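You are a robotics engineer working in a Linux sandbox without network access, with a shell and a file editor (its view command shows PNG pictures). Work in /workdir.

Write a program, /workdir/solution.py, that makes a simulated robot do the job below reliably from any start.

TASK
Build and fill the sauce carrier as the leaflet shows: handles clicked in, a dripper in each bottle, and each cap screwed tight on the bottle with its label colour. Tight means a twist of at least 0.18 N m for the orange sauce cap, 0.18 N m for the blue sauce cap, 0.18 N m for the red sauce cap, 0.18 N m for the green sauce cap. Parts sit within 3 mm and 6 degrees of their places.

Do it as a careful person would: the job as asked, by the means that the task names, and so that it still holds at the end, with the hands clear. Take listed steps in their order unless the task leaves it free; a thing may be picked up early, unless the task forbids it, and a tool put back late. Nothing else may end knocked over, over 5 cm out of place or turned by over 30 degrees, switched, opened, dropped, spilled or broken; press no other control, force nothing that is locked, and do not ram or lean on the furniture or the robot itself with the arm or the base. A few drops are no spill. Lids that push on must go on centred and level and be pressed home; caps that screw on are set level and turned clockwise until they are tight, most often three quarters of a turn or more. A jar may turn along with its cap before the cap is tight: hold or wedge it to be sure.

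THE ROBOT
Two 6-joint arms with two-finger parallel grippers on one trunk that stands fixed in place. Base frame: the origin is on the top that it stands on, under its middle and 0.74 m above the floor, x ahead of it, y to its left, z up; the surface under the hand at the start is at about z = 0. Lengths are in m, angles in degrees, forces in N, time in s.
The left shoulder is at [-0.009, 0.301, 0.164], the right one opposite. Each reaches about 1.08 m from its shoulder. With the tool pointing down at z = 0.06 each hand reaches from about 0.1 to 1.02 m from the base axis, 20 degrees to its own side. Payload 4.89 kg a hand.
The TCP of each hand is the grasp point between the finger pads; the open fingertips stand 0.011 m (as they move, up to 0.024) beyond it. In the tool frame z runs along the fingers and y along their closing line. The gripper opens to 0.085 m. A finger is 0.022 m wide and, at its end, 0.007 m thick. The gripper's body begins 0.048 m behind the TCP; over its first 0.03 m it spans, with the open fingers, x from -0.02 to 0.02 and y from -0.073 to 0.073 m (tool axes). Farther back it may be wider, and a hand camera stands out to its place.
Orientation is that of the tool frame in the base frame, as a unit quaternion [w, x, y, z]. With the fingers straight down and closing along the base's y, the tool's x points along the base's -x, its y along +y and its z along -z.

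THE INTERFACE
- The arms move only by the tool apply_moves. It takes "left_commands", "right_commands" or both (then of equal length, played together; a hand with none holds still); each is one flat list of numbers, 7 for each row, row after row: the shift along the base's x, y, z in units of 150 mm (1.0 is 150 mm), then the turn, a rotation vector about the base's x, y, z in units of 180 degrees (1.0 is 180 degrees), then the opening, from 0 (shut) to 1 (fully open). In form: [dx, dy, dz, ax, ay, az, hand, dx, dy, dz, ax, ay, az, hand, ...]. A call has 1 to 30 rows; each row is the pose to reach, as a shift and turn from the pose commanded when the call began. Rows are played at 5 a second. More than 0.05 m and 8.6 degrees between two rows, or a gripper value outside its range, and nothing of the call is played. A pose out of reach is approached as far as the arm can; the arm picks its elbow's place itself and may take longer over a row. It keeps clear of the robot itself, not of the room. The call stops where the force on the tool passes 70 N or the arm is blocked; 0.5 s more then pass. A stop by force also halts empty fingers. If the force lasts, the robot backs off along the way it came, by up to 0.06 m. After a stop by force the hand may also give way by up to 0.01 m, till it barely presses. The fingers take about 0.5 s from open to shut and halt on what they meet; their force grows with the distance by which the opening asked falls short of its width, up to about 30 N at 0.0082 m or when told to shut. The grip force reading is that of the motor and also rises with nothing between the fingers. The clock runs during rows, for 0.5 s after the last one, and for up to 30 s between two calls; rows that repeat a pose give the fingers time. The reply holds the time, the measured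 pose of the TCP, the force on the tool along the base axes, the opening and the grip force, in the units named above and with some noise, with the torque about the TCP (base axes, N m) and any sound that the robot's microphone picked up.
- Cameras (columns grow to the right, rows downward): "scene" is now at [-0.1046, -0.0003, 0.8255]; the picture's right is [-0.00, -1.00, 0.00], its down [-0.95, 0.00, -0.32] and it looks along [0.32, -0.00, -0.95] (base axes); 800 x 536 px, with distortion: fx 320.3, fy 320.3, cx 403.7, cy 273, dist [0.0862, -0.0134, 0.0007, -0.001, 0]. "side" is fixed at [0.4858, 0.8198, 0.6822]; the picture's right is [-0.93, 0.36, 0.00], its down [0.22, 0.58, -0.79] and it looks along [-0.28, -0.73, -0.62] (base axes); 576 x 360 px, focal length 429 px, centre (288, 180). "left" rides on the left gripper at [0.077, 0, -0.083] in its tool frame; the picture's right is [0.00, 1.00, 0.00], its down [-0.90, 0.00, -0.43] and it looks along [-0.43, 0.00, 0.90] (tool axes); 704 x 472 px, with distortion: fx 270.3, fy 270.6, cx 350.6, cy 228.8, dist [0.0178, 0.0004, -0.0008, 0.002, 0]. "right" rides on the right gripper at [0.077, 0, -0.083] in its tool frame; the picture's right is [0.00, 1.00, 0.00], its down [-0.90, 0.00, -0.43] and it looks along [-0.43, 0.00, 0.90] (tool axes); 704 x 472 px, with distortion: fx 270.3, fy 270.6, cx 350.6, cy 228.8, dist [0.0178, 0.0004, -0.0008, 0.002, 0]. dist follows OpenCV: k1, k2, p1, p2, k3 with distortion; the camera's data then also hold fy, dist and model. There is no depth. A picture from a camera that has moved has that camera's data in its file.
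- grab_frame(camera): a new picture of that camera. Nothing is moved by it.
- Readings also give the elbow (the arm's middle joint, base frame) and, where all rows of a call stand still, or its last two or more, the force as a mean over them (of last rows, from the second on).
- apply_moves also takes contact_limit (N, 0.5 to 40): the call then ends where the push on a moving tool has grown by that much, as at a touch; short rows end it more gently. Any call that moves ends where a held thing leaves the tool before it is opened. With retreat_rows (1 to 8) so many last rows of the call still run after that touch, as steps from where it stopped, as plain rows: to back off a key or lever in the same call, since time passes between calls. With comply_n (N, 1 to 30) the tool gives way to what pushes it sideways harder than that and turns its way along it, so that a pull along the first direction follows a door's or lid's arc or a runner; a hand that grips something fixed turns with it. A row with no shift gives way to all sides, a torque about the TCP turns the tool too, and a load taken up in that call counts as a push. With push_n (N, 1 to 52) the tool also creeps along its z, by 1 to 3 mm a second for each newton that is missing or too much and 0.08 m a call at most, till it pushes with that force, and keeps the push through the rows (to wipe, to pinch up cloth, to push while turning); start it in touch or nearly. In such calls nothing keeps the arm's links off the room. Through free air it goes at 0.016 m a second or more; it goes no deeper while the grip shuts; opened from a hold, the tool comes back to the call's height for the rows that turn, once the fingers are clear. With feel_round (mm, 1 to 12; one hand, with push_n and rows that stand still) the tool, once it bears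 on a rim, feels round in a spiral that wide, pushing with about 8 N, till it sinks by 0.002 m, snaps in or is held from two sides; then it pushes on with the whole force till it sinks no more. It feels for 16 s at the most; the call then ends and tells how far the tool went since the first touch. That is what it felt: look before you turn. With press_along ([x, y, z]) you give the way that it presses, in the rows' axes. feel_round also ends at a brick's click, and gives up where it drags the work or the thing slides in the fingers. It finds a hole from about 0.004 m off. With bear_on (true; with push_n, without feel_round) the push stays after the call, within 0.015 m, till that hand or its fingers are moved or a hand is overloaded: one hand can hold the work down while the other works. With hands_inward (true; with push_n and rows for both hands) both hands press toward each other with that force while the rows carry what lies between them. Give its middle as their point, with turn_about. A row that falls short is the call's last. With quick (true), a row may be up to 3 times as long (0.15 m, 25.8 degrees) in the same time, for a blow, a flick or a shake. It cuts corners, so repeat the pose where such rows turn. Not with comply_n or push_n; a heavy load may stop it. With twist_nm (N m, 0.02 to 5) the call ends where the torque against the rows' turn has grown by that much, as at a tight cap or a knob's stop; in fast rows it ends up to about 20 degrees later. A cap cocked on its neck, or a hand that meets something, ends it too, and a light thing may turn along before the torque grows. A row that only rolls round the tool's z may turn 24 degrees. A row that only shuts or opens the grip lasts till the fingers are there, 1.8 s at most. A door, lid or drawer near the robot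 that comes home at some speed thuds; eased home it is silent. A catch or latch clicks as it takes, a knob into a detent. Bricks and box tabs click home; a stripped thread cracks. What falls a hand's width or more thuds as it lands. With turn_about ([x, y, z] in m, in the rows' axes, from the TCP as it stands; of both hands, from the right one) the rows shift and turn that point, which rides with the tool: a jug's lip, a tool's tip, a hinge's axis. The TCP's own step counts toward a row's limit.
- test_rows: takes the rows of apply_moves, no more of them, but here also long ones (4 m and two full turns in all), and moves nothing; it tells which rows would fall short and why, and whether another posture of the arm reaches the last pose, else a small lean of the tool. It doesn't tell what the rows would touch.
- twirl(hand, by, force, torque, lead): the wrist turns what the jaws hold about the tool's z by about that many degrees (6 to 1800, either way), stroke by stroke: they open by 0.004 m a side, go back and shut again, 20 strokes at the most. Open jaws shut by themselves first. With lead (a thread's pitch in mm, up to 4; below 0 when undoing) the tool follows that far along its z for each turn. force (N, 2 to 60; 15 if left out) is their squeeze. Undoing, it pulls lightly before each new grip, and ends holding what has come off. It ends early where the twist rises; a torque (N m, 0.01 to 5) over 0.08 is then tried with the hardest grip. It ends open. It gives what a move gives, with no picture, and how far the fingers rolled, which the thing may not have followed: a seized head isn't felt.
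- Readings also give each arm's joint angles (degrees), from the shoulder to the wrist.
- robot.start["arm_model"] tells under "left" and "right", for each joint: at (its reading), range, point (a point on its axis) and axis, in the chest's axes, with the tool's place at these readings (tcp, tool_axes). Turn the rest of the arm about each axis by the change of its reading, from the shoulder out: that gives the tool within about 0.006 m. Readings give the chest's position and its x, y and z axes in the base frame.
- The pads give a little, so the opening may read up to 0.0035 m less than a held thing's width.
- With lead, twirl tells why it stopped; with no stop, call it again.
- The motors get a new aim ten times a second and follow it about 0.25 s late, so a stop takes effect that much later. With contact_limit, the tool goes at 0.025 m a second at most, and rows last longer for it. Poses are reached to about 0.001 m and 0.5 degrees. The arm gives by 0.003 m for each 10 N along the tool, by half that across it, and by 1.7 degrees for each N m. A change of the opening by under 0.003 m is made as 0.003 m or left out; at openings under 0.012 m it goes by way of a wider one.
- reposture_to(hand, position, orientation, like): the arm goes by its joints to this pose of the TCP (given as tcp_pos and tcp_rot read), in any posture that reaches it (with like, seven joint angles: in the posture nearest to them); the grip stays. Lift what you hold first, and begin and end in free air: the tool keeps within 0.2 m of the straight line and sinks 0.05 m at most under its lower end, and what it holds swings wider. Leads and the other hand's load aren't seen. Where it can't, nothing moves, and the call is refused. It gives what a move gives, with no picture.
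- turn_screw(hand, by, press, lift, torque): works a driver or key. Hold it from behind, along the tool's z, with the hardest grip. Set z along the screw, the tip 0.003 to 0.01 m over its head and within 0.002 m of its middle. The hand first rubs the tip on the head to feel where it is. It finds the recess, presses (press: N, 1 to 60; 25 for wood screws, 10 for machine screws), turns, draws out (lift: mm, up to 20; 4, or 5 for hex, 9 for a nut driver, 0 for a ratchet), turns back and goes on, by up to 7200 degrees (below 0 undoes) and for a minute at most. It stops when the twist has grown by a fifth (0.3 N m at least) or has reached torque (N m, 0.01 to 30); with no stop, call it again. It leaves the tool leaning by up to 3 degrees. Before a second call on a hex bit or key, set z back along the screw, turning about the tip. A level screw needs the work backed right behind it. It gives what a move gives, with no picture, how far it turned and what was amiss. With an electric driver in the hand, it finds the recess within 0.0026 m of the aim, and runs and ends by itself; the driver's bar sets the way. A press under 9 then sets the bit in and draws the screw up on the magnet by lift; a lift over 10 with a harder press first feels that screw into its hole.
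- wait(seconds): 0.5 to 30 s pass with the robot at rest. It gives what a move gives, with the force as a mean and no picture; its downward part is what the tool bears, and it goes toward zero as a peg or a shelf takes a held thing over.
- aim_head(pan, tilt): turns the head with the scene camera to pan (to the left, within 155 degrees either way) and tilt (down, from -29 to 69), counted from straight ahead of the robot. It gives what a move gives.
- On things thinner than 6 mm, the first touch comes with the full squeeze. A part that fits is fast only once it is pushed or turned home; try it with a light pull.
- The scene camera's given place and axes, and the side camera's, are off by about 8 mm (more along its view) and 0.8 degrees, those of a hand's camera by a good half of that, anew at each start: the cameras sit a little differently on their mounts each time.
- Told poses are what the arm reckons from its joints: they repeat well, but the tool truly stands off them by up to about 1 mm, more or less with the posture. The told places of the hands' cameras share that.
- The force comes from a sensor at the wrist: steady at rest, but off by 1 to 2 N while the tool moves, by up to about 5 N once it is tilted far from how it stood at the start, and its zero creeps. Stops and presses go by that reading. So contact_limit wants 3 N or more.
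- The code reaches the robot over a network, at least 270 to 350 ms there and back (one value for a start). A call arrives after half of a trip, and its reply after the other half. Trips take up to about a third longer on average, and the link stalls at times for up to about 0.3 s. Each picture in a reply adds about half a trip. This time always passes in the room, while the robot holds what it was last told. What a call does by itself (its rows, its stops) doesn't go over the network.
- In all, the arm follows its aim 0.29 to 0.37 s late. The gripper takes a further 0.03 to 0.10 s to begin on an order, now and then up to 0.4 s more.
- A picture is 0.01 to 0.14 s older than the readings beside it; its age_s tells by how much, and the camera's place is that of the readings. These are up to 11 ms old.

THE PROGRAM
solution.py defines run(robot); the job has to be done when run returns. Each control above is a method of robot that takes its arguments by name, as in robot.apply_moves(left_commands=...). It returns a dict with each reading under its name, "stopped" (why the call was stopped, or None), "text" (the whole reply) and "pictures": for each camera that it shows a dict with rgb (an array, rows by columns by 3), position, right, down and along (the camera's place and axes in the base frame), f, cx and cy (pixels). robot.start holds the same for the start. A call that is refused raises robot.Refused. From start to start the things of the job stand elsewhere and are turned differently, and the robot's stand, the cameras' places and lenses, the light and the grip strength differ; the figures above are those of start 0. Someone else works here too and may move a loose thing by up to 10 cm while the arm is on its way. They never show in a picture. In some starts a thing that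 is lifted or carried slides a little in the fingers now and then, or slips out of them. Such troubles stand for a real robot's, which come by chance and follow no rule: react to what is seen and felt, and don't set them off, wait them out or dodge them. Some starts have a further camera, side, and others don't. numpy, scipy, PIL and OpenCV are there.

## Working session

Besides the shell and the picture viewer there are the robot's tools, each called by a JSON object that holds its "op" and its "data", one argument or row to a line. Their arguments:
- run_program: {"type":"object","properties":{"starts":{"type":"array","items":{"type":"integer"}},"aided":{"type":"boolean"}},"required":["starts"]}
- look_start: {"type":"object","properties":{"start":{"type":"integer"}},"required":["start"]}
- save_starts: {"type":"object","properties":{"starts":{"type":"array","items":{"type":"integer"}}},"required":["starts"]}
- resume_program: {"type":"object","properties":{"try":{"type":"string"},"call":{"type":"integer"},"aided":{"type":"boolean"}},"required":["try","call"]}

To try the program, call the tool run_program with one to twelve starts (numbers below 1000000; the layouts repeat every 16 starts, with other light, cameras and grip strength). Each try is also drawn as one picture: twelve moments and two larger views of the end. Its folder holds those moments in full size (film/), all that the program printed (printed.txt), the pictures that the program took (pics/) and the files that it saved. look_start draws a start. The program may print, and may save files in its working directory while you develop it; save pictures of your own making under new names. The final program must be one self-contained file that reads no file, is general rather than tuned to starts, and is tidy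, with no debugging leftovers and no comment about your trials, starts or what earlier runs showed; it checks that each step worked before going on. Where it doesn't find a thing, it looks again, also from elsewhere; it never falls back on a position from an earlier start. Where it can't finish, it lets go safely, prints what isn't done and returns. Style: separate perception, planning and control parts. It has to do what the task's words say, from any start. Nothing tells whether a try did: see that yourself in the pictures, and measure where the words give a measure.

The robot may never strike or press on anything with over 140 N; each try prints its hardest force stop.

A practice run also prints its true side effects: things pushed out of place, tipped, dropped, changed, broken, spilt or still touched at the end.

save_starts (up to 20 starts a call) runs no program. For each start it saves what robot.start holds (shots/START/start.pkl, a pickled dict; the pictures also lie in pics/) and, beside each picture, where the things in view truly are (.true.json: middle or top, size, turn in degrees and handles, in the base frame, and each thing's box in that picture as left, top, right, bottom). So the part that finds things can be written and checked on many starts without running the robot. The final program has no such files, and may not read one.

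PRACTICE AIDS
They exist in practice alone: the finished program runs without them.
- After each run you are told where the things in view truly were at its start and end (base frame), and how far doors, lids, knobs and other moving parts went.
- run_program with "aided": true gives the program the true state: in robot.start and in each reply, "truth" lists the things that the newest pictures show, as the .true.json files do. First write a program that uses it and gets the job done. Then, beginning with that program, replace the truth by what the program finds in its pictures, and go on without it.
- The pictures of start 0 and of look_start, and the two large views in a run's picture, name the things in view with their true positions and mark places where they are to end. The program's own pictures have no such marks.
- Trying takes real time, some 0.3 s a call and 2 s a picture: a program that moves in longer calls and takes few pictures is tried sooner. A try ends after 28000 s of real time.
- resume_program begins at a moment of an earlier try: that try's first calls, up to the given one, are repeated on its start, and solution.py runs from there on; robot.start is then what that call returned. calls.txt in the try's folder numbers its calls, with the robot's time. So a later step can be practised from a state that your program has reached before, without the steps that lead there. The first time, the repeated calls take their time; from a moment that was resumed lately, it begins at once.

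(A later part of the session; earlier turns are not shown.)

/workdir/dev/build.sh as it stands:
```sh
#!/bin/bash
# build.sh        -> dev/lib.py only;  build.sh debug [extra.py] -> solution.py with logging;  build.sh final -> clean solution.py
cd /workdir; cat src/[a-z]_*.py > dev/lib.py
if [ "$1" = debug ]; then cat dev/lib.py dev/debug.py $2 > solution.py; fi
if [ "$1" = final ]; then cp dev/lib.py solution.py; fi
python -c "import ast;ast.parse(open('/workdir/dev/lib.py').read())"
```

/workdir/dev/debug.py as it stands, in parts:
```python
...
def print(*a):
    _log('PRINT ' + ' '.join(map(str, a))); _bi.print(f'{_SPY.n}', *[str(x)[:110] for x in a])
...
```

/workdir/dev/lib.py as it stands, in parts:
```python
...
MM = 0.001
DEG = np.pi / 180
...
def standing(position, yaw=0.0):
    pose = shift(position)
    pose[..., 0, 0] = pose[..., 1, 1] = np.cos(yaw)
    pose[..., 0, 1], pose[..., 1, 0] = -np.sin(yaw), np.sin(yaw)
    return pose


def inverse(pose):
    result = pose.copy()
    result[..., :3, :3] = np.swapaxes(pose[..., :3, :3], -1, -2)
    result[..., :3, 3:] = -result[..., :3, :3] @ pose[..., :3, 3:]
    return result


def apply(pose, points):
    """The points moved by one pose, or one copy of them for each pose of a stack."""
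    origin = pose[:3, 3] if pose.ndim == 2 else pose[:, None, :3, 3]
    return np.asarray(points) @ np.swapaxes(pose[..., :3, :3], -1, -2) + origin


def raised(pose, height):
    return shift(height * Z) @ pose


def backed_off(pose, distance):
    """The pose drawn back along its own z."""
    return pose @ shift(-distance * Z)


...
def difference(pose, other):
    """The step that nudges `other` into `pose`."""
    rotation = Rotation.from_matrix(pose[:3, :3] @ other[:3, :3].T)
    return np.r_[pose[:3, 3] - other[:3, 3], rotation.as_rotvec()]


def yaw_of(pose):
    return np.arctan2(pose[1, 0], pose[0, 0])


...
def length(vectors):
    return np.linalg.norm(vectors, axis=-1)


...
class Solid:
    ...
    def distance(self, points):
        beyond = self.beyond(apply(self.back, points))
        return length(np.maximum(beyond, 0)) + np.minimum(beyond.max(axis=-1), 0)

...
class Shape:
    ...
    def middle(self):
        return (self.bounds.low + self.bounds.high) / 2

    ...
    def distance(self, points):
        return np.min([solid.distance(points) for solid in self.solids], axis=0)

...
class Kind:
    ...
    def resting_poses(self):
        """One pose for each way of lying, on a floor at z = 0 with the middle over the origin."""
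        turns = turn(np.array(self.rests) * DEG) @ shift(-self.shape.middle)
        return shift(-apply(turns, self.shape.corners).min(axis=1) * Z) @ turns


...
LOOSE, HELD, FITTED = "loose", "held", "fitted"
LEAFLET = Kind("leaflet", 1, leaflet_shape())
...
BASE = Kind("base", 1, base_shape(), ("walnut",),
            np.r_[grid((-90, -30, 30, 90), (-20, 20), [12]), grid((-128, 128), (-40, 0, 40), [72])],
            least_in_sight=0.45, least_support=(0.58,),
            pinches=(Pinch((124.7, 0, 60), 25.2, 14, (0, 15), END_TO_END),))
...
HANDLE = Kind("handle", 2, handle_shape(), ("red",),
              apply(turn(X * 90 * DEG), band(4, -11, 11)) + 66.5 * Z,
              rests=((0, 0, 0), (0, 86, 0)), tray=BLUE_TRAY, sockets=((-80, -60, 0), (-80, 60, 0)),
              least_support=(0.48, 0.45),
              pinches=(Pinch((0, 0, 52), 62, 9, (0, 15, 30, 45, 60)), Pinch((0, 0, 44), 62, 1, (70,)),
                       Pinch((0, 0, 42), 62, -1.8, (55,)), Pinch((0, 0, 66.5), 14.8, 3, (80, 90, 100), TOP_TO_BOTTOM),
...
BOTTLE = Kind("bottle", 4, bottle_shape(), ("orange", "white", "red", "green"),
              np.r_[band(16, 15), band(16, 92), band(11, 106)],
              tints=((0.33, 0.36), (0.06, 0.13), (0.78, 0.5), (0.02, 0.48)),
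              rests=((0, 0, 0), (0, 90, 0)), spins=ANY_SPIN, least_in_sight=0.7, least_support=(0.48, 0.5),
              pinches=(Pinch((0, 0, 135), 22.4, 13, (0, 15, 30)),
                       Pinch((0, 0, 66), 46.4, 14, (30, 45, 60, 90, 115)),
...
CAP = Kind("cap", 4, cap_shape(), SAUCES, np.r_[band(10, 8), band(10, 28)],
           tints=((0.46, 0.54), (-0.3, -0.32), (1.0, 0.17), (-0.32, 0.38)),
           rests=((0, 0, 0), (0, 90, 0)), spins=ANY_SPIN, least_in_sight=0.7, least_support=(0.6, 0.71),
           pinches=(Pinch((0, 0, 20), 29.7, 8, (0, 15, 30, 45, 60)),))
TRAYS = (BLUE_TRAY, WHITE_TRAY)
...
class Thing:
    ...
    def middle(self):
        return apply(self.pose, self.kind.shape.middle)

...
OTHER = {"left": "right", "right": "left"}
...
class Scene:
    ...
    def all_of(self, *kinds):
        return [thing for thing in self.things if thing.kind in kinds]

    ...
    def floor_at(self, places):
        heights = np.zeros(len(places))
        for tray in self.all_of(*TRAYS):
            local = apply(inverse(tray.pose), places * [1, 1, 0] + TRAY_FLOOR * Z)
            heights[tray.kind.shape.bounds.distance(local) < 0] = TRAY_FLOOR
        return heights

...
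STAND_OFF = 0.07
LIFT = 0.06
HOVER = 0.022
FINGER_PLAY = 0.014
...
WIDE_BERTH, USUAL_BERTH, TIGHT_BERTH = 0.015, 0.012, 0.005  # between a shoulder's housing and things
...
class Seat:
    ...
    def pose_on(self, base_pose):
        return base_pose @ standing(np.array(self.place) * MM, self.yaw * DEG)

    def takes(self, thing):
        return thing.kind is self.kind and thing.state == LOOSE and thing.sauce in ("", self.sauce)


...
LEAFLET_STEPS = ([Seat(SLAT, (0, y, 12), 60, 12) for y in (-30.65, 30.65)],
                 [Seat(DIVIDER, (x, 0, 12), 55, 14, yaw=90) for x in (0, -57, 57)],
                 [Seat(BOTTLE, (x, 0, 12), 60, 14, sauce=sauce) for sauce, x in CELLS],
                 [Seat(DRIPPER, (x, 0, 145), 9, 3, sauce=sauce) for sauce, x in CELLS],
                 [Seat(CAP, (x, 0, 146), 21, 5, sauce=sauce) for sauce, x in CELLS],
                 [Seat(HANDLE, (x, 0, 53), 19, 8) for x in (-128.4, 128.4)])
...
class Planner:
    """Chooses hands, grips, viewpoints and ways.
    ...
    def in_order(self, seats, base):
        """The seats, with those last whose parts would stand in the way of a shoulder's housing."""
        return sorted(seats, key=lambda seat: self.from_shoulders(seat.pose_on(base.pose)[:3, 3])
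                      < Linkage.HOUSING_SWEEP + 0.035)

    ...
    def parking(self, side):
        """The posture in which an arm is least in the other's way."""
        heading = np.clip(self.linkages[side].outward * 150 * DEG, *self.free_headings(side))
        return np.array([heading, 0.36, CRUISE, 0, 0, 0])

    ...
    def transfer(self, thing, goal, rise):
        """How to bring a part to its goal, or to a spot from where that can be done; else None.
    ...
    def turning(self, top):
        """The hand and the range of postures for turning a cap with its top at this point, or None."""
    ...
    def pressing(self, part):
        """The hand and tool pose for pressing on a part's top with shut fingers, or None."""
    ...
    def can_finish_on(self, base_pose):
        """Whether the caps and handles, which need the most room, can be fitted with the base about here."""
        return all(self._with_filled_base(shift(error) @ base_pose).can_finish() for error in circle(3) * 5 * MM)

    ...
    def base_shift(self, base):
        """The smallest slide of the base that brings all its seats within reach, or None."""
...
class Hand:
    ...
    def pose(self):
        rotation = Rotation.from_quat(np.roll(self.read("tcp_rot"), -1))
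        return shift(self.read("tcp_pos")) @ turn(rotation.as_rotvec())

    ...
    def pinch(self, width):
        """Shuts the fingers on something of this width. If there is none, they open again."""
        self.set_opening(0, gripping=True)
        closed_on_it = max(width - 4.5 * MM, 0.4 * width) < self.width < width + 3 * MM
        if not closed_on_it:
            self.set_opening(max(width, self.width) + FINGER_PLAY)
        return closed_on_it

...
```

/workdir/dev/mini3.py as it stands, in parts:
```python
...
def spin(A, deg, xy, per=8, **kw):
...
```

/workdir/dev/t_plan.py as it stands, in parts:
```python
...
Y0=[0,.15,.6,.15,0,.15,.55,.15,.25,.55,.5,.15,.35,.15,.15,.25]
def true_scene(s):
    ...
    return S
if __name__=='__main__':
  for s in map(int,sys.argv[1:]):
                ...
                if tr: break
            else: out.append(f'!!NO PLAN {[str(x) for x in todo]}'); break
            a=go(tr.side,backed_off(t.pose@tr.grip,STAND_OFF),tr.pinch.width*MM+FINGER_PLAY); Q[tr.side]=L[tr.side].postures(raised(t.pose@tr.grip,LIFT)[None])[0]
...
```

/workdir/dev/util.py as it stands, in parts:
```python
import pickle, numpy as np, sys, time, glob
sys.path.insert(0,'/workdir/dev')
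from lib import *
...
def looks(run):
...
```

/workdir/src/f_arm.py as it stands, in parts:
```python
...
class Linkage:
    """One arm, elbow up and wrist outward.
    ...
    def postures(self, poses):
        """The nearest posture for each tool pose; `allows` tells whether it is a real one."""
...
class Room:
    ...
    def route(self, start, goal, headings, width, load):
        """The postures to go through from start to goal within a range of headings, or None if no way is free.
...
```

```bash
cd /workdir; cat > dev/tmp.py <<'E'
from t_plan import *
for s in range(16):
    S=true_scene(s); b=S.all_of(BASE)[0]; r=[t for t in S.all_of(BOTTLE) if t.sauce=='red'][0]; x0=0 if s in (0,2,4,10) else .05
    run=[x.split('/')[-1] for x in sorted(glob.glob('/workdir/runs/02[0-8]_start*')) if int(x.split('start')[-1])%16==s and not x.split('/')[-1][:3] in('021','023','024','027')][-1]
    c=None
    for l in looks(run):
        c=[t['pose'][:3,3] for t in l['things'] if t['kind']=='cap' and t['sauce']=='blue']
        if c: break
    print(s,x0,Y0[s],'base',b.middle[:2]-[x0,Y0[s]],round(yaw_of(b.pose)/DEG),'red',r.middle,r.middle[:2]-[x0,Y0[s]],'cap',c[0],c[0][:2]-[x0,Y0[s]])
E
cd dev; python tmp.py; cd ..; dev/build.sh debug
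```

```text
0 0 0 base [ 0.23 -0.02] -34 red [-0.05 -0.18  0.02] [-0.05 -0.18] cap [ 0.19 -0.32  0.  ] [ 0.19 -0.32]
1 0.05 0.15 base [ 0.29 -0.01] -131 red [ 0.22 -0.16  0.07] [ 0.17 -0.31] cap [ 0.23 -0.3   0.  ] [ 0.18 -0.45]
2 0 0.6 base [ 0.31 -0.01] -91 red [0.04 0.13 0.02] [ 0.04 -0.47] cap [0.18 0.22 0.  ] [ 0.18 -0.38]
3 0.05 0.15 base [ 0.28 -0.01] -84 red [ 0.09 -0.13  0.07] [ 0.04 -0.28] cap [ 0.22 -0.17  0.  ] [ 0.17 -0.32]
4 0 0 base [0.24 0.01] 163 red [ 0.37 -0.21  0.03] [ 0.37 -0.21] cap [ 0.18 -0.33  0.  ] [ 0.18 -0.33]
5 0.05 0.15 base [ 0.27 -0.03] -20 red [ 0.1  -0.09  0.07] [ 0.04 -0.24] cap [ 0.13 -0.19  0.  ] [ 0.08 -0.34]
6 0.05 0.55 base [ 0.25 -0.03] -158 red [0.24 0.1  0.07] [ 0.19 -0.45] cap [0.12 0.26 0.  ] [ 0.07 -0.29]
7 0.05 0.15 base [0.26 0.01] -180 red [ 0.04 -0.1   0.07] [-0.01 -0.24] cap [ 0.08 -0.17  0.  ] [ 0.03 -0.32]
8 0.05 0.25 base [0.3 0. ] -131 red [ 0.15 -0.14  0.07] [ 0.1  -0.39] cap [0.11 0.02 0.  ] [ 0.06 -0.23]
9 0.05 0.55 base [0.26 0.03] 18 red [0.1  0.17 0.07] [ 0.05 -0.39] cap [0.21 0.23 0.  ] [ 0.16 -0.32]
10 0 0.5 base [ 0.33 -0.  ] -111 red [0.08 0.1  0.07] [ 0.08 -0.4 ] cap [0.   0.24 0.  ] [ 0.   -0.26]
11 0.05 0.15 base [0.28 0.01] -91 red [ 0.08 -0.14  0.07] [ 0.03 -0.29] cap [ 0.05 -0.21  0.  ] [-0.   -0.36]
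12 0.05 0.35 base [ 0.28 -0.07] 178 red [ 0.13 -0.04  0.07] [ 0.08 -0.39] cap [0.07 0.12 0.  ] [ 0.02 -0.23]
13 0.05 0.15 base [ 0.27 -0.01] 163 red [ 0.12 -0.09  0.07] [ 0.07 -0.24] cap [ 0.23 -0.3   0.  ] [ 0.18 -0.45]
14 0.05 0.15 base [0.27 0.04] -156 red [ 0.22 -0.14  0.07] [ 0.17 -0.29] cap [ 0.14 -0.14  0.  ] [ 0.09 -0.29]
15 0.05 0.25 base [0.26 0.  ] -24 red [ 0.06 -0.1   0.07] [ 0.01 -0.35] cap [0.15 0.01 0.  ] [ 0.1  -0.24]
```

```bash
cd /workdir && cat > dev/t_mc.py <<'E'
from t_plan import *
def made_up(seed):
    R=np.random.default_rng(seed); s=int(R.choice([0,1,2,3,5,6,7,8,9,10,11,12,13,14,15])); S=true_scene(s); x0=0 if s in (0,2,4,10) else .05; y0=Y0[s]
    base=S.all_of(BASE)[0]; red=[t for t in S.all_of(BOTTLE) if t.sauce=='red'][0]; cap=[t for t in S.all_of(CAP) if t.sauce=='blue'][0]
    done=[t for t in S.things if t not in (base,red,cap)]
    for t,xr,yr,rest in (base,(.23,.33),(-.07,.04),0),(red,(-.05,.2),(-.47,-.18),int(R.random()<.25)),(cap,(0,.18),(-.45,-.23),0):
        while True:
            p=np.array([x0+R.uniform(*xr),y0+R.uniform(*yr),0]); p[2]=S.floor_at(p[None])[0]*(t is not base)
            t.pose=standing(p,R.uniform(-np.pi,np.pi))@t.kind.resting_poses[rest]; pts=apply(t.pose,t.kind.shape.surface)
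            flat=pts*[1,1,0]+(p[2]+.006)*Z
            if all(min(o.distance(flat).min(),o.distance(pts+.006*Z).min())>(.005 if o.kind in TRAYS+(LEAFLET,) else .02) for o in done) and length(pts[:,:2]).min()>.09 and length(pts[:,:2]-[.06,.42]).min()>.15 and length(pts[:,:2]-[.06,-.42]).min()>.13 and (t is not red or min(length(p[:2]-[.06,.42]),length(p[:2]-[.06,-.42]))>.25): break
        done.append(t)
    return s,S,base,red,cap
if __name__=='__main__':
  for seed in range(int(sys.argv[1]),int(sys.argv[2])):
    s,S,base,red,cap=made_up(seed); L={'left':Linkage([.06,.42,.164]),'right':Linkage([.06,-.42,.164])}
    Q={k:np.array([0,.36,.42,0,0,0.]) for k in L}; P=Planner(S,L,Q.get); t00=time.time()
    print('seed',seed,'y0',Y0[s],'base',base.middle[:2],round(yaw_of(base.pose)/DEG),'red',red.middle,'cap',cap.middle[:2],end=' ')
    if not P.can_finish_on(base.pose):
        tr=P.base_shift(base); print('shift',tr and (difference(tr.goal,base.pose)/U).round()[[0,1,5]],end=' ')
        if tr: base.pose=tr.goal
    out=[]
    def go(side,pose,w,load=np.zeros((0,3))):
        Q[OTHER[side]]=P.parking(OTHER[side]); q=L[side].postures(pose[None])[0]
        r=P.route(side,q,w,load); Q[side]=q; return r is not None
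    for step in LEAFLET_STEPS:
        todo=P.in_order(step,base)
        for _ in range(4*len(step)):
            if not todo: break
            for P.housing_berth,seat,t in ((b,seat,t) for b in (USUAL_BERTH,TIGHT_BERTH) for seat in todo for t in S.things if seat.takes(t)):
                goal=seat.pose_on(base.pose); tr=P.transfer(t,goal,seat.depth*MM+HOVER)
                if tr: break
            else: out.append(f'!!NO PLAN {[str(x) for x in todo]}'); break
            if P.housing_berth==TIGHT_BERTH: out.append(f'tight:{seat}')
            a=go(tr.side,backed_off(t.pose@tr.grip,STAND_OFF),tr.pinch.width*MM+FINGER_PLAY); Q[tr.side]=L[tr.side].postures(raised(t.pose@tr.grip,LIFT)[None])[0]
            t.state=HELD; direct=tr.goal is goal
            b=go(tr.side,raised(tr.goal@tr.spin@tr.grip,seat.depth*MM+HOVER if direct else LIFT),tr.pinch.width*MM,apply(inverse(tr.grip),t.kind.shape.extremes))
            t.pose=tr.goal@tr.spin; t.state=FITTED if direct else LOOSE; Q[tr.side]=L[tr.side].postures(backed_off(t.pose@tr.grip,STAND_OFF)[None])[0]
            if not (a and b): out.append(f'!!NO WAY {seat} {a} {b}')
            if direct:
                todo.remove(seat)
                if t.kind is CAP and not P.turning(t.top) or t.kind is HANDLE and not P.pressing(t): out.append(f'!!NO FASTEN {seat}')
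            else: out.append('relay:'+str(seat).replace(' ','_'))
    print(' '.join(out),round(time.time()-t00),flush=True)
E
mkdir -p /tmp/mc && cp dev/{lib,util,rect,t_plan,t_mc}.py /tmp/mc/ && cd /tmp/mc && sed -i "s#sys.path.insert(0,'/workdir/dev')##" util.py && (setsid nohup nice python t_mc.py 0 70 > /workdir/dev/mc1.txt 2>&1 &); sleep 100; cat /workdir/dev/mc1.txt; cd /workdir; dev/build.sh debug
```

```text
bash: line 625: setsid: command not found
```

{"op": "run_program", "data": {
  "starts": [80,81,82,83,84,86,88,89,90,92,94,95],
  "aided": true
}}

```text
start 80: the program ran to its end; ended at 1743 s after 729 calls; force stops 0; side effects: none; picture: runs/031_start80/film.png
truly, at the start (base frame, m): sauce carrier base middle [0.23, -0.019, 0.036], turned -34.0 degrees; notched side slat middle [0.406, 0.3, 0.032], turned -90.0 degrees; notched side slat middle [0.348, 0.3, 0.032], turned -90.0 degrees; divider middle [0.286, 0.388, 0.032], turned -90.0 degrees; divider middle [0.286, 0.3, 0.032], turned -90.0 degrees; divider middle [0.286, 0.212, 0.032], turned -90.0 degrees; comeback sauce bottle middle [0.25, -0.36, 0.075], turned -90.0 degrees; white dripper middle [0.39, -0.21, 0.015], turned -90.0 degrees; ranch sauce bottle middle [0.39, -0.36, 0.075], turned -90.0 degrees; white dripper middle [0.32, -0.21, 0.015], turned -90.0 degrees; hot pepper sauce bottle middle [-0.048, -0.181, 0.023], turned 44.0 degrees; white dripper middle [0.25, -0.21, 0.015], turned -90.0 degrees; green tomato sauce bottle middle [0.32, -0.36, 0.075], turned -90.0 degrees; white dripper middle [0.18, -0.21, 0.015], turned -90.0 degrees; wire carrier handle middle [0.206, 0.36, 0.041], turned 0.0 degrees; wire carrier handle middle [0.206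, 0.241, 0.041], turned 0.0 degrees
truly, at the end (base frame, m): sauce carrier base middle [0.287, -0.033, 0.036], turned -34.0 degrees; notched side slat middle [0.304, -0.007, 0.04], turned 146.0 degrees; notched side slat middle [0.269, -0.057, 0.04], turned 146.0 degrees; divider middle [0.334, -0.064, 0.04], turned -124.0 degrees; divider middle [0.239, 0.001, 0.04], turned -124.0 degrees; divider middle [0.286, -0.032, 0.04], turned -124.0 degrees; comeback sauce bottle middle [0.216, 0.016, 0.083], turned -133.0 degrees; white dripper middle [0.217, 0.016, 0.156], turned -176.0 degrees; ranch sauce bottle middle [0.265, -0.017, 0.083], turned -160.0 degrees; hot pepper sauce bottle middle [0.31, -0.048, 0.083], turned 27.0 degrees; white dripper middle [0.31, -0.049, 0.156], turned 162.0 degrees; green tomato sauce bottle middle [0.357, -0.081, 0.083], turned -173.0 degrees; white dripper middle [0.265, -0.017, 0.156], turned 174.0 degrees; wire carrier handle middle [0.393, -0.104, 0.089], turned -35.0 degrees; wire carrier handle middle [0.181, 0.04, 0.089], turned -34.0 degrees; orange sauce cap middle [0.216, 0.016, 0.155], turned -14.0 degrees
34 Setback: the right arm does not see the base where it was.
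210 Setback: the right arm fell short of its aim.
729 The carrier is built and filled.
calls 729 sim 1742 cpu 248

start 81: the program ran to its end; ended at 1587 s after 700 calls; force stops 0; side effects: none; picture: runs/031_start81/film.png
truly, at the start (base frame, m): sauce carrier base middle [0.343, 0.135, 0.036], turned -131.0 degrees; notched side slat middle [0.455, 0.45, 0.032], turned -90.0 degrees; notched side slat middle [0.397, 0.45, 0.032], turned -90.0 degrees; divider middle [0.335, 0.538, 0.032], turned -90.0 degrees; divider middle [0.335, 0.45, 0.032], turned -90.0 degrees; divider middle [0.335, 0.362, 0.032], turned -90.0 degrees; comeback sauce bottle middle [0.3, -0.21, 0.075], turned -90.0 degrees; white dripper middle [0.44, -0.06, 0.015], turned -90.0 degrees; ranch sauce bottle middle [0.44, -0.21, 0.075], turned -90.0 degrees; white dripper middle [0.37, -0.06, 0.015], turned -90.0 degrees; hot pepper sauce bottle middle [0.218, -0.157, 0.075], turned -117.0 degrees; white dripper middle [0.3, -0.06, 0.015], turned -90.0 degrees; green tomato sauce bottle middle [0.37, -0.21, 0.075], turned -90.0 degrees; white dripper middle [0.23, -0.06, 0.015], turned -90.0 degrees; wire carrier handle middle [0.255, 0.51, 0.041], turned 0.0 degrees; wire carrier handle middle [0.255, 0.39, 0.041], turned 0.0 degrees
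truly, at the end (base frame, m): sauce carrier base middle [0.345, 0.135, 0.036], turned -131.0 degrees; notched side slat middle [0.368, 0.114, 0.04], turned -132.0 degrees; notched side slat middle [0.323, 0.156, 0.04], turned -131.0 degrees; divider middle [0.308, 0.093, 0.04], turned 138.0 degrees; divider middle [0.383, 0.178, 0.04], turned 138.0 degrees; divider middle [0.346, 0.135, 0.04], turned 137.0 degrees; comeback sauce bottle middle [0.402, 0.199, 0.083], turned -158.0 degrees; white dripper middle [0.29, 0.071, 0.156], turned 136.0 degrees; ranch sauce bottle middle [0.365, 0.156, 0.083], turned 171.0 degrees; white dripper middle [0.327, 0.113, 0.156], turned 165.0 degrees; hot pepper sauce bottle middle [0.327, 0.113, 0.083], turned 153.0 degrees; white dripper middle [0.402, 0.198, 0.156], turned -175.0 degrees; green tomato sauce bottle middle [0.29, 0.071, 0.083], turned 137.0 degrees; white dripper middle [0.364, 0.156, 0.156], turned 170.0 degrees; wire carrier handle middle [0.261, 0.039, 0.089], turned -131.0 degrees; wire carrier handle middle [0.43, 0.231, 0.089], turned -132.0 degrees
700 The carrier is built and filled.
calls 700 sim 1587 cpu 234

start 82: the program ran to its end; ended at 2685 s after 810 calls; force stops 0; side effects: none; picture: runs/031_start82/film.png
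truly, at the start (base frame, m): sauce carrier base middle [0.309, 0.59, 0.036], turned -91.0 degrees; notched side slat middle [0.405, 0.9, 0.032], turned -90.0 degrees; notched side slat middle [0.347, 0.9, 0.032], turned -90.0 degrees; divider middle [0.285, 0.988, 0.032], turned -90.0 degrees; divider middle [0.285, 0.9, 0.032], turned -90.0 degrees; divider middle [0.285, 0.812, 0.032], turned -90.0 degrees; comeback sauce bottle middle [0.251, 0.24, 0.075], turned -90.0 degrees; white dripper middle [0.391, 0.389, 0.015], turned -90.0 degrees; ranch sauce bottle middle [0.391, 0.239, 0.075], turned -90.0 degrees; white dripper middle [0.321, 0.39, 0.015], turned -90.0 degrees; hot pepper sauce bottle middle [0.039, 0.13, 0.023], turned 169.0 degrees; white dripper middle [0.251, 0.39, 0.015], turned -90.0 degrees; green tomato sauce bottle middle [0.321, 0.24, 0.075], turned -90.0 degrees; white dripper middle [0.181, 0.39, 0.015], turned -90.0 degrees; wire carrier handle middle [0.205, 0.96, 0.041], turned 0.0 degrees; wire carrier handle middle [0.205, 0.84, 0.041], turned 0.0 degrees
truly, at the end (base frame, m): sauce carrier base middle [0.31, 0.59, 0.036], turned -90.0 degrees; notched side slat middle [0.34, 0.589, 0.04], turned -90.0 degrees; notched side slat middle [0.279, 0.59, 0.04], turned -90.0 degrees; divider middle [0.31, 0.533, 0.04], turned 179.0 degrees; divider middle [0.31, 0.647, 0.04], turned 179.0 degrees; divider middle [0.31, 0.59, 0.04], turned 180.0 degrees; comeback sauce bottle middle [0.311, 0.675, 0.083], turned -16.0 degrees; white dripper middle [0.308, 0.562, 0.156], turned -44.0 degrees; ranch sauce bottle middle [0.31, 0.618, 0.083], turned -16.0 degrees; hot pepper sauce bottle middle [0.308, 0.562, 0.083], turned 110.0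 degrees; green tomato sauce bottle middle [0.309, 0.505, 0.083], turned -31.0 degrees; white dripper middle [0.309, 0.505, 0.156], turned -47.0 degrees; wire carrier handle middle [0.205, 0.96, 0.041], turned 0.0 degrees; wire carrier handle middle [0.205, 0.84, 0.041], turned 0.0 degrees; orange sauce cap middle [0.321, 0.315, 0.019], turned -90.0 degrees; blue sauce cap middle [0.18, 0.215, 0.019], turned -97.0 degrees
304 Setback: the dripper slipped out of the fingers.
451 Setback: it can't find: dripper.
502 Setback: it can't find: dripper.
553 Setback: it can't find: dripper.
604 Setback: it can't find: dripper.
655 Setback: it can't find: dripper.
706 Setback: it can't find: dripper.
757 Setback: it can't find: dripper.
808 Setback: it can't find: dripper.
810 Not done: orange dripper, orange cap, blue cap, red cap, green cap, handle, handle.
calls 810 sim 2685 cpu 1049

start 83: the program ran to its end; ended at 1695 s after 699 calls; force stops 0; side effects: none; picture: runs/031_start83/film.png
truly, at the start (base frame, m): sauce carrier base middle [0.332, 0.142, 0.036], turned -84.0 degrees; notched side slat middle [0.455, 0.45, 0.032], turned -90.0 degrees; notched side slat middle [0.397, 0.45, 0.032], turned -90.0 degrees; divider middle [0.335, 0.538, 0.032], turned -90.0 degrees; divider middle [0.335, 0.45, 0.032], turned -90.0 degrees; divider middle [0.335, 0.362, 0.032], turned -90.0 degrees; comeback sauce bottle middle [0.3, -0.21, 0.075], turned -90.0 degrees; white dripper middle [0.44, -0.06, 0.015], turned -90.0 degrees; ranch sauce bottle middle [0.44, -0.21, 0.075], turned -90.0 degrees; white dripper middle [0.37, -0.06, 0.015], turned -90.0 degrees; hot pepper sauce bottle middle [0.091, -0.132, 0.071], turned 27.0 degrees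; white dripper middle [0.3, -0.06, 0.015], turned -90.0 degrees; green tomato sauce bottle middle [0.37, -0.21, 0.075], turned -90.0 degrees; white dripper middle [0.23, -0.06, 0.015], turned -90.0 degrees; wire carrier handle middle [0.255, 0.51, 0.041], turned 0.0 degrees; wire carrier handle middle [0.255, 0.39, 0.041], turned 0.0 degrees
truly, at the end (base frame, m): sauce carrier base middle [0.334, 0.143, 0.036], turned -84.0 degrees; notched side slat middle [0.303, 0.14, 0.04], turned -84.0 degrees; notched side slat middle [0.364, 0.146, 0.04], turned -84.0 degrees; divider middle [0.34, 0.087, 0.04], turned -174.0 degrees; divider middle [0.328, 0.199, 0.04], turned -174.0 degrees; divider middle [0.334, 0.142, 0.04], turned -174.0 degrees; comeback sauce bottle middle [0.326, 0.229, 0.083], turned -169.0 degrees; white dripper middle [0.33, 0.171, 0.156], turned 167.0 degrees; ranch sauce bottle middle [0.33, 0.171, 0.083], turned 169.0 degrees; white dripper middle [0.326, 0.23, 0.156], turned 175.0 degrees; hot pepper sauce bottle middle [0.337, 0.115, 0.083], turned -68.0 degrees; white dripper middle [0.343, 0.058, 0.156], turned 170.0 degrees; green tomato sauce bottle middle [0.343, 0.059, 0.083], turned 166.0 degrees; white dripper middle [0.337, 0.115, 0.156], turned 146.0 degrees; wire carrier handle middle [0.348, 0.016, 0.089], turned -84.0 degrees; wire carrier handle middle [0.321, 0.271, 0.089], turned -84.0 degrees
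234 Setback: the fingers did not close on the dripper.
699 The carrier is built and filled.
calls 699 sim 1695 cpu 225

start 84: the program ran to its end; ended at 1787 s after 783 calls; force stops 0; side effects: none; picture: runs/031_start84/film.png
truly, at the start (base frame, m): sauce carrier base middle [0.237, 0.013, 0.036], turned 163.0 degrees; notched side slat middle [0.406, 0.3, 0.032], turned -90.0 degrees; notched side slat middle [0.348, 0.3, 0.032], turned -90.0 degrees; divider middle [0.286, 0.388, 0.032], turned -90.0 degrees; divider middle [0.286, 0.3, 0.032], turned -90.0 degrees; divider middle [0.286, 0.212, 0.032], turned -90.0 degrees; comeback sauce bottle middle [0.25, -0.36, 0.075], turned -90.0 degrees; white dripper middle [0.39, -0.179, 0.014], turned 53.0 degrees; ranch sauce bottle middle [0.39, -0.36, 0.075], turned -90.0 degrees; white dripper middle [0.301, -0.176, 0.015], turned -125.0 degrees; hot pepper sauce bottle middle [0.369, -0.212, 0.026], turned 108.0 degrees; white dripper middle [0.25, -0.21, 0.015], turned -90.0 degrees; green tomato sauce bottle middle [0.32, -0.36, 0.075], turned -90.0 degrees; white dripper middle [0.18, -0.21, 0.015], turned -90.0 degrees; wire carrier handle middle [0.206, 0.36, 0.041], turned 0.0 degrees; wire carrier handle middle [0.206, 0.24, 0.041], turned 0.0 degrees
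truly, at the end (base frame, m): sauce carrier base middle [0.251, 0.006, 0.036], turned 150.0 degrees; notched side slat middle [0.236, -0.02, 0.04], turned -30.0 degrees; notched side slat middle [0.267, 0.033, 0.04], turned -30.0 degrees; divider middle [0.203, 0.035, 0.04], turned 59.0 degrees; divider middle [0.3, -0.023, 0.04], turned -120.0 degrees; divider middle [0.252, 0.006, 0.04], turned -120.0 degrees; comeback sauce bottle middle [0.326, -0.037, 0.083], turned -158.0 degrees; white dripper middle [0.178, 0.049, 0.156], turned -176.0 degrees; ranch sauce bottle middle [0.276, -0.007, 0.083], turned -153.0 degrees; white dripper middle [0.326, -0.037, 0.156], turned 134.0 degrees; hot pepper sauce bottle middle [0.227, 0.021, 0.083], turned 110.0 degrees; white dripper middle [0.276, -0.007, 0.156], turned 179.0 degrees; green tomato sauce bottle middle [0.178, 0.05, 0.083], turned -140.0 degrees; white dripper middle [0.227, 0.02, 0.156], turned 176.0 degrees; wire carrier handle middle [0.141, 0.071, 0.089], turned -30.0 degrees; wire carrier handle middle [0.362, -0.058, 0.089], turned -30.0 degrees
783 The carrier is built and filled.
calls 783 sim 1787 cpu 306

start 86: the program ran to its end; ended at 1760 s after 761 calls; force stops 0; side effects: none; picture: runs/031_start86/film.png
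truly, at the start (base frame, m): sauce carrier base middle [0.304, 0.518, 0.036], turned -158.0 degrees; notched side slat middle [0.454, 0.843, 0.032], turned -91.0 degrees; notched side slat middle [0.396, 0.843, 0.032], turned -91.0 degrees; divider middle [0.335, 0.932, 0.032], turned -91.0 degrees; divider middle [0.334, 0.844, 0.032], turned -91.0 degrees; divider middle [0.333, 0.756, 0.032], turned -91.0 degrees; comeback sauce bottle middle [0.3, 0.19, 0.075], turned -90.0 degrees; white dripper middle [0.44, 0.34, 0.015], turned -90.0 degrees; ranch sauce bottle middle [0.44, 0.19, 0.075], turned -90.0 degrees; white dripper middle [0.37, 0.34, 0.015], turned -90.0 degrees; hot pepper sauce bottle middle [0.243, 0.105, 0.071], turned -89.0 degrees; white dripper middle [0.3, 0.34, 0.015], turned -90.0 degrees; green tomato sauce bottle middle [0.37, 0.19, 0.075], turned -90.0 degrees; white dripper middle [0.23, 0.34, 0.015], turned -90.0 degrees; wire carrier handle middle [0.255, 0.905, 0.041], turned -1.0 degrees; wire carrier handle middle [0.253, 0.785, 0.041], turned -1.0 degrees
truly, at the end (base frame, m): sauce carrier base middle [0.326, 0.538, 0.036], turned 160.0 degrees; notched side slat middle [0.315, 0.51, 0.04], turned -20.0 degrees; notched side slat middle [0.335, 0.568, 0.04], turned -20.0 degrees; divider middle [0.271, 0.558, 0.04], turned -110.0 degrees; divider middle [0.379, 0.52, 0.04], turned -110.0 degrees; divider middle [0.326, 0.539, 0.04], turned -110.0 degrees; comeback sauce bottle middle [0.405, 0.509, 0.083], turned -158.0 degrees; white dripper middle [0.245, 0.566, 0.156], turned -126.0 degrees; ranch sauce bottle middle [0.352, 0.528, 0.083], turned -158.0 degrees; white dripper middle [0.299, 0.547, 0.156], turned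 172.0 degrees; hot pepper sauce bottle middle [0.299, 0.547, 0.083], turned -120.0 degrees; white dripper middle [0.405, 0.509, 0.156], turned 179.0 degrees; green tomato sauce bottle middle [0.245, 0.566, 0.083], turned -127.0 degrees; wire carrier handle middle [0.205, 0.582, 0.089], turned -19.0 degrees; wire carrier handle middle [0.446, 0.495, 0.089], turned -20.0 degrees; orange sauce cap middle [0.405, 0.509, 0.155], turned -11.0 degrees
761 The carrier is built and filled.
calls 761 sim 1760 cpu 390

start 88: the program ran to its end; ended at 1439 s after 609 calls; force stops 0; side effects: none; picture: runs/031_start88/film.png
truly, at the start (base frame, m): sauce carrier base middle [0.348, 0.253, 0.036], turned -131.0 degrees; notched side slat middle [0.455, 0.55, 0.032], turned -90.0 degrees; notched side slat middle [0.397, 0.55, 0.032], turned -90.0 degrees; divider middle [0.335, 0.638, 0.032], turned -90.0 degrees; divider middle [0.335, 0.55, 0.032], turned -90.0 degrees; divider middle [0.335, 0.462, 0.032], turned -90.0 degrees; comeback sauce bottle middle [0.3, -0.11, 0.075], turned -90.0 degrees; white dripper middle [0.44, 0.04, 0.015], turned -90.0 degrees; ranch sauce bottle middle [0.44, -0.11, 0.075], turned -90.0 degrees; white dripper middle [0.37, 0.04, 0.015], turned -90.0 degrees; hot pepper sauce bottle middle [0.149, -0.14, 0.071], turned -115.0 degrees; white dripper middle [0.3, 0.04, 0.015], turned -90.0 degrees; green tomato sauce bottle middle [0.37, -0.11, 0.075], turned -90.0 degrees; white dripper middle [0.23, 0.04, 0.015], turned -90.0 degrees; wire carrier handle middle [0.255, 0.61, 0.041], turned 0.0 degrees; wire carrier handle middle [0.255, 0.49, 0.041], turned 0.0 degrees
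truly, at the end (base frame, m): sauce carrier base middle [0.35, 0.253, 0.036], turned -132.0 degrees; notched side slat middle [0.326, 0.273, 0.04], turned -132.0 degrees; notched side slat middle [0.372, 0.232, 0.04], turned -132.0 degrees; divider middle [0.312, 0.21, 0.04], turned 138.0 degrees; divider middle [0.387, 0.295, 0.04], turned 138.0 degrees; divider middle [0.35, 0.252, 0.04], turned 138.0 degrees; comeback sauce bottle middle [0.406, 0.316, 0.083], turned -149.0 degrees; ranch sauce bottle middle [0.367, 0.274, 0.083], turned -179.0 degrees; hot pepper sauce bottle middle [0.332, 0.231, 0.083], turned -173.0 degrees; green tomato sauce bottle middle [0.294, 0.189, 0.083], turned -178.0 degrees; wire carrier handle middle [0.265, 0.157, 0.089], turned -132.0 degrees; wire carrier handle middle [0.435, 0.349, 0.089], turned 48.0 degrees; orange sauce cap middle [0.406, 0.316, 0.155], turned -36.0 degrees; blue sauce cap middle [0.367, 0.274, 0.155], turned 169.0 degrees; red sauce cap middle [0.332, 0.231, 0.155], turned -51.0 degrees; green sauce cap middle [0.294, 0.189, 0.155], turned -64.0 degrees
609 The carrier is built and filled.
calls 609 sim 1438 cpu 211

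start 89: the program ran to its end; ended at 1683 s after 693 calls; force stops 0; side effects: none; picture: runs/031_start89/film.png
truly, at the start (base frame, m): sauce carrier base middle [0.309, 0.582, 0.036], turned 18.0 degrees; notched side slat middle [0.455, 0.85, 0.032], turned -90.0 degrees; notched side slat middle [0.397, 0.85, 0.032], turned -90.0 degrees; divider middle [0.335, 0.938, 0.032], turned -90.0 degrees; divider middle [0.335, 0.85, 0.032], turned -90.0 degrees; divider middle [0.335, 0.762, 0.032], turned -90.0 degrees; comeback sauce bottle middle [0.3, 0.19, 0.075], turned -90.0 degrees; white dripper middle [0.44, 0.34, 0.015], turned -90.0 degrees; ranch sauce bottle middle [0.44, 0.19, 0.075], turned -90.0 degrees; white dripper middle [0.37, 0.34, 0.015], turned -90.0 degrees; hot pepper sauce bottle middle [0.1, 0.165, 0.071], turned 31.0 degrees; white dripper middle [0.3, 0.34, 0.015], turned -90.0 degrees; green tomato sauce bottle middle [0.37, 0.19, 0.075], turned -90.0 degrees; white dripper middle [0.23, 0.34, 0.015], turned -90.0 degrees; wire carrier handle middle [0.255, 0.91, 0.041], turned 0.0 degrees; wire carrier handle middle [0.255, 0.79, 0.041], turned 0.0 degrees
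truly, at the end (base frame, m): sauce carrier base middle [0.337, 0.593, 0.036], turned 3.0 degrees; notched side slat middle [0.336, 0.623, 0.04], turned -177.0 degrees; notched side slat middle [0.339, 0.562, 0.04], turned 3.0 degrees; divider middle [0.281, 0.59, 0.04], turned -87.0 degrees; divider middle [0.337, 0.593, 0.04], turned -87.0 degrees; divider middle [0.394, 0.596, 0.04], turned -88.0 degrees; comeback sauce bottle middle [0.251, 0.588, 0.083], turned -113.0 degrees; white dripper middle [0.365, 0.594, 0.156], turned -169.0 degrees; ranch sauce bottle middle [0.309, 0.593, 0.083], turned -137.0 degrees; white dripper middle [0.309, 0.592, 0.156], turned -159.0 degrees; hot pepper sauce bottle middle [0.365, 0.594, 0.083], turned 12.0 degrees; white dripper middle [0.422, 0.597, 0.156], turned 177.0 degrees; green tomato sauce bottle middle [0.422, 0.597, 0.083], turned -149.0 degrees; wire carrier handle middle [0.209, 0.587, 0.089], turned 3.0 degrees; wire carrier handle middle [0.464, 0.6, 0.089], turned 3.0 degrees; orange sauce cap middle [0.251, 0.588, 0.155], turned -44.0 degrees
693 The carrier is built and filled.
calls 693 sim 1683 cpu 283

start 90: the program ran to its end; ended at 1971 s after 761 calls; force stops 0; side effects: none; picture: runs/031_start90/film.png
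truly, at the start (base frame, m): sauce carrier base middle [0.333, 0.497, 0.036], turned -111.0 degrees; notched side slat middle [0.405, 0.8, 0.032], turned -90.0 degrees; notched side slat middle [0.347, 0.8, 0.032], turned -90.0 degrees; divider middle [0.285, 0.888, 0.032], turned -90.0 degrees; divider middle [0.285, 0.8, 0.032], turned -90.0 degrees; divider middle [0.285, 0.712, 0.032], turned -90.0 degrees; comeback sauce bottle middle [0.25, 0.14, 0.075], turned -90.0 degrees; white dripper middle [0.39, 0.29, 0.015], turned -90.0 degrees; ranch sauce bottle middle [0.39, 0.14, 0.075], turned -90.0 degrees; white dripper middle [0.32, 0.29, 0.015], turned -90.0 degrees; hot pepper sauce bottle middle [0.079, 0.103, 0.071], turned -165.0 degrees; white dripper middle [0.25, 0.29, 0.015], turned -90.0 degrees; green tomato sauce bottle middle [0.32, 0.14, 0.075], turned -90.0 degrees; white dripper middle [0.18, 0.29, 0.015], turned -90.0 degrees; wire carrier handle middle [0.205, 0.86, 0.041], turned 0.0 degrees; wire carrier handle middle [0.205, 0.74, 0.041], turned 0.0 degrees
truly, at the end (base frame, m): sauce carrier base middle [0.335, 0.498, 0.036], turned -111.0 degrees; notched side slat middle [0.363, 0.487, 0.04], turned -111.0 degrees; notched side slat middle [0.306, 0.509, 0.04], turned -111.0 degrees; divider middle [0.334, 0.498, 0.04], turned 159.0 degrees; divider middle [0.314, 0.444, 0.04], turned 159.0 degrees; comeback sauce bottle middle [0.366, 0.577, 0.083], turned -132.0 degrees; white dripper middle [0.305, 0.418, 0.156], turned -173.0 degrees; ranch sauce bottle middle [0.345, 0.524, 0.083], turned -147.0 degrees; white dripper middle [0.366, 0.577, 0.156], turned -162.0 degrees; hot pepper sauce bottle middle [0.324, 0.471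, 0.083], turned 173.0 degrees; white dripper middle [0.345, 0.524, 0.156], turned 153.0 degrees; green tomato sauce bottle middle [0.305, 0.418, 0.083], turned -160.0 degrees; white dripper middle [0.324, 0.472, 0.156], turned 171.0 degrees; wire carrier handle middle [0.289, 0.379, 0.089], turned -111.0 degrees; wire carrier handle middle [0.381, 0.618, 0.089], turned 69.0 degrees; orange sauce cap middle [0.366, 0.577, 0.155], turned 12.0 degrees
761 The carrier is built and filled.
calls 761 sim 1971 cpu 458

start 92: the program ran to its end; ended at 1566 s after 685 calls; force stops 0; side effects: none; picture: runs/031_start92/film.png
truly, at the start (base frame, m): sauce carrier base middle [0.331, 0.283, 0.036], turned 178.0 degrees; notched side slat middle [0.455, 0.65, 0.032], turned -90.0 degrees; notched side slat middle [0.397, 0.65, 0.032], turned -90.0 degrees; divider middle [0.335, 0.738, 0.032], turned -90.0 degrees; divider middle [0.335, 0.65, 0.032], turned -90.0 degrees; divider middle [0.335, 0.562, 0.032], turned -90.0 degrees; comeback sauce bottle middle [0.3, -0.01, 0.075], turned -90.0 degrees; white dripper middle [0.44, 0.14, 0.015], turned -90.0 degrees; ranch sauce bottle middle [0.44, -0.01, 0.075], turned -90.0 degrees; white dripper middle [0.37, 0.14, 0.015], turned -90.0 degrees; hot pepper sauce bottle middle [0.126, -0.041, 0.071], turned 172.0 degrees; white dripper middle [0.3, 0.14, 0.015], turned -90.0 degrees; green tomato sauce bottle middle [0.37, -0.01, 0.075], turned -90.0 degrees; white dripper middle [0.23, 0.14, 0.015], turned -90.0 degrees; wire carrier handle middle [0.255, 0.71, 0.041], turned 0.0 degrees; wire carrier handle middle [0.255, 0.59, 0.041], turned 0.0 degrees
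truly, at the end (base frame, m): sauce carrier base middle [0.337, 0.272, 0.036], turned -169.0 degrees; notched side slat middle [0.343, 0.242, 0.04], turned -169.0 degrees; notched side slat middle [0.332, 0.302, 0.04], turned -169.0 degrees; divider middle [0.282, 0.262, 0.04], turned -79.0 degrees; divider middle [0.394, 0.282, 0.04], turned -79.0 degrees; divider middle [0.338, 0.271, 0.04], turned -79.0 degrees; comeback sauce bottle middle [0.421, 0.288, 0.083], turned -172.0 degrees; white dripper middle [0.309, 0.266, 0.156], turned 160.0 degrees; ranch sauce bottle middle [0.365, 0.277, 0.083], turned 171.0 degrees; white dripper middle [0.365, 0.278, 0.156], turned 172.0 degrees; hot pepper sauce bottle middle [0.309, 0.266, 0.083], turned 108.0 degrees; white dripper middle [0.421, 0.288, 0.156], turned 174.0 degrees; green tomato sauce bottle middle [0.253, 0.255, 0.083], turned 172.0 degrees; white dripper middle [0.253, 0.255, 0.156], turned 172.0 degrees; wire carrier handle middle [0.212, 0.247, 0.089], turned -169.0 degrees; wire carrier handle middle [0.463, 0.296, 0.089], turned -169.0 degrees
251 Setback: the fingers did not close on the dripper.
685 The carrier is built and filled.
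calls 685 sim 1566 cpu 211

start 94: the program ran to its end; ended at 1640 s after 682 calls; force stops 0; side effects: none; picture: runs/031_start94/film.png
truly, at the start (base frame, m): sauce carrier base middle [0.319, 0.186, 0.036], turned -156.0 degrees; notched side slat middle [0.455, 0.45, 0.032], turned -90.0 degrees; notched side slat middle [0.397, 0.45, 0.032], turned -90.0 degrees; divider middle [0.335, 0.538, 0.032], turned -90.0 degrees; divider middle [0.335, 0.45, 0.032], turned -90.0 degrees; divider middle [0.335, 0.362, 0.032], turned -90.0 degrees; comeback sauce bottle middle [0.3, -0.21, 0.075], turned -90.0 degrees; white dripper middle [0.44, -0.06, 0.015], turned -90.0 degrees; ranch sauce bottle middle [0.44, -0.21, 0.075], turned -90.0 degrees; white dripper middle [0.37, -0.06, 0.015], turned -90.0 degrees; hot pepper sauce bottle middle [0.22, -0.143, 0.075], turned -131.0 degrees; white dripper middle [0.3, -0.06, 0.015], turned -90.0 degrees; green tomato sauce bottle middle [0.37, -0.21, 0.075], turned -90.0 degrees; white dripper middle [0.23, -0.06, 0.015], turned -90.0 degrees; wire carrier handle middle [0.255, 0.51, 0.041], turned 0.0 degrees; wire carrier handle middle [0.255, 0.39, 0.041], turned 0.0 degrees
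truly, at the end (base frame, m): sauce carrier base middle [0.32, 0.186, 0.036], turned -156.0 degrees; notched side slat middle [0.333, 0.158, 0.04], turned -156.0 degrees; notched side slat middle [0.308, 0.214, 0.04], turned -156.0 degrees; divider middle [0.269, 0.163, 0.04], turned 114.0 degrees; divider middle [0.374, 0.208, 0.04], turned -66.0 degrees; divider middle [0.321, 0.185, 0.04], turned -66.0 degrees; comeback sauce bottle middle [0.398, 0.221, 0.083], turned -158.0 degrees; white dripper middle [0.242, 0.151, 0.156], turned 155.0 degrees; ranch sauce bottle middle [0.346, 0.196, 0.083], turned -175.0 degrees; white dripper middle [0.293, 0.175, 0.156], turned 165.0 degrees; hot pepper sauce bottle middle [0.293, 0.175, 0.083], turned 146.0 degrees; white dripper middle [0.346, 0.197, 0.156], turned -177.0 degrees; green tomato sauce bottle middle [0.242, 0.151, 0.083], turned 174.0 degrees; white dripper middle [0.398, 0.221, 0.156], turned -174.0 degrees; wire carrier handle middle [0.203, 0.133, 0.089], turned -156.0 degrees; wire carrier handle middle [0.437, 0.238, 0.089], turned 24.0 degrees
334 Setback: the fingers did not close on the cap.
682 The carrier is built and filled.
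calls 682 sim 1640 cpu 224

start 95: the program ran to its end; ended at 1610 s after 678 calls; force stops 0; side effects: none; picture: runs/031_start95/film.png
truly, at the start (base frame, m): sauce carrier base middle [0.306, 0.252, 0.036], turned -24.0 degrees; notched side slat middle [0.455, 0.55, 0.032], turned -90.0 degrees; notched side slat middle [0.397, 0.55, 0.032], turned -90.0 degrees; divider middle [0.335, 0.638, 0.032], turned -90.0 degrees; divider middle [0.335, 0.55, 0.032], turned -90.0 degrees; divider middle [0.335, 0.462, 0.032], turned -90.0 degrees; comeback sauce bottle middle [0.3, -0.11, 0.075], turned -90.0 degrees; white dripper middle [0.44, 0.04, 0.015], turned -90.0 degrees; ranch sauce bottle middle [0.44, -0.11, 0.075], turned -90.0 degrees; white dripper middle [0.37, 0.04, 0.015], turned -90.0 degrees; hot pepper sauce bottle middle [0.06, -0.105, 0.071], turned -103.0 degrees; white dripper middle [0.3, 0.04, 0.015], turned -90.0 degrees; green tomato sauce bottle middle [0.37, -0.11, 0.075], turned -90.0 degrees; white dripper middle [0.23, 0.04, 0.015], turned -90.0 degrees; wire carrier handle middle [0.255, 0.61, 0.041], turned 0.0 degrees; wire carrier handle middle [0.255, 0.49, 0.041], turned 0.0 degrees
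truly, at the end (base frame, m): sauce carrier base middle [0.32, 0.207, 0.036], turned -11.0 degrees; notched side slat middle [0.327, 0.237, 0.04], turned 169.0 degrees; notched side slat middle [0.315, 0.177, 0.04], turned 169.0 degrees; divider middle [0.377, 0.197, 0.04], turned -101.0 degrees; divider middle [0.265, 0.218, 0.04], turned -101.0 degrees; divider middle [0.321, 0.208, 0.04], turned -101.0 degrees; comeback sauce bottle middle [0.236, 0.224, 0.083], turned -178.0 degrees; white dripper middle [0.236, 0.223, 0.156], turned 168.0 degrees; ranch sauce bottle middle [0.292, 0.213, 0.083], turned 169.0 degrees; white dripper middle [0.348, 0.202, 0.156], turned 162.0 degrees; hot pepper sauce bottle middle [0.348, 0.202, 0.083], turned -162.0 degrees; white dripper middle [0.292, 0.213, 0.156], turned 166.0 degrees; green tomato sauce bottle middle [0.403, 0.191, 0.083], turned -176.0 degrees; white dripper middle [0.403, 0.191, 0.156], turned -177.0 degrees; wire carrier handle middle [0.194, 0.232, 0.089], turned -11.0 degrees; wire carrier handle middle [0.446, 0.183, 0.089], turned -11.0 degrees
678 The carrier is built and filled.
calls 678 sim 1610 cpu 297
```

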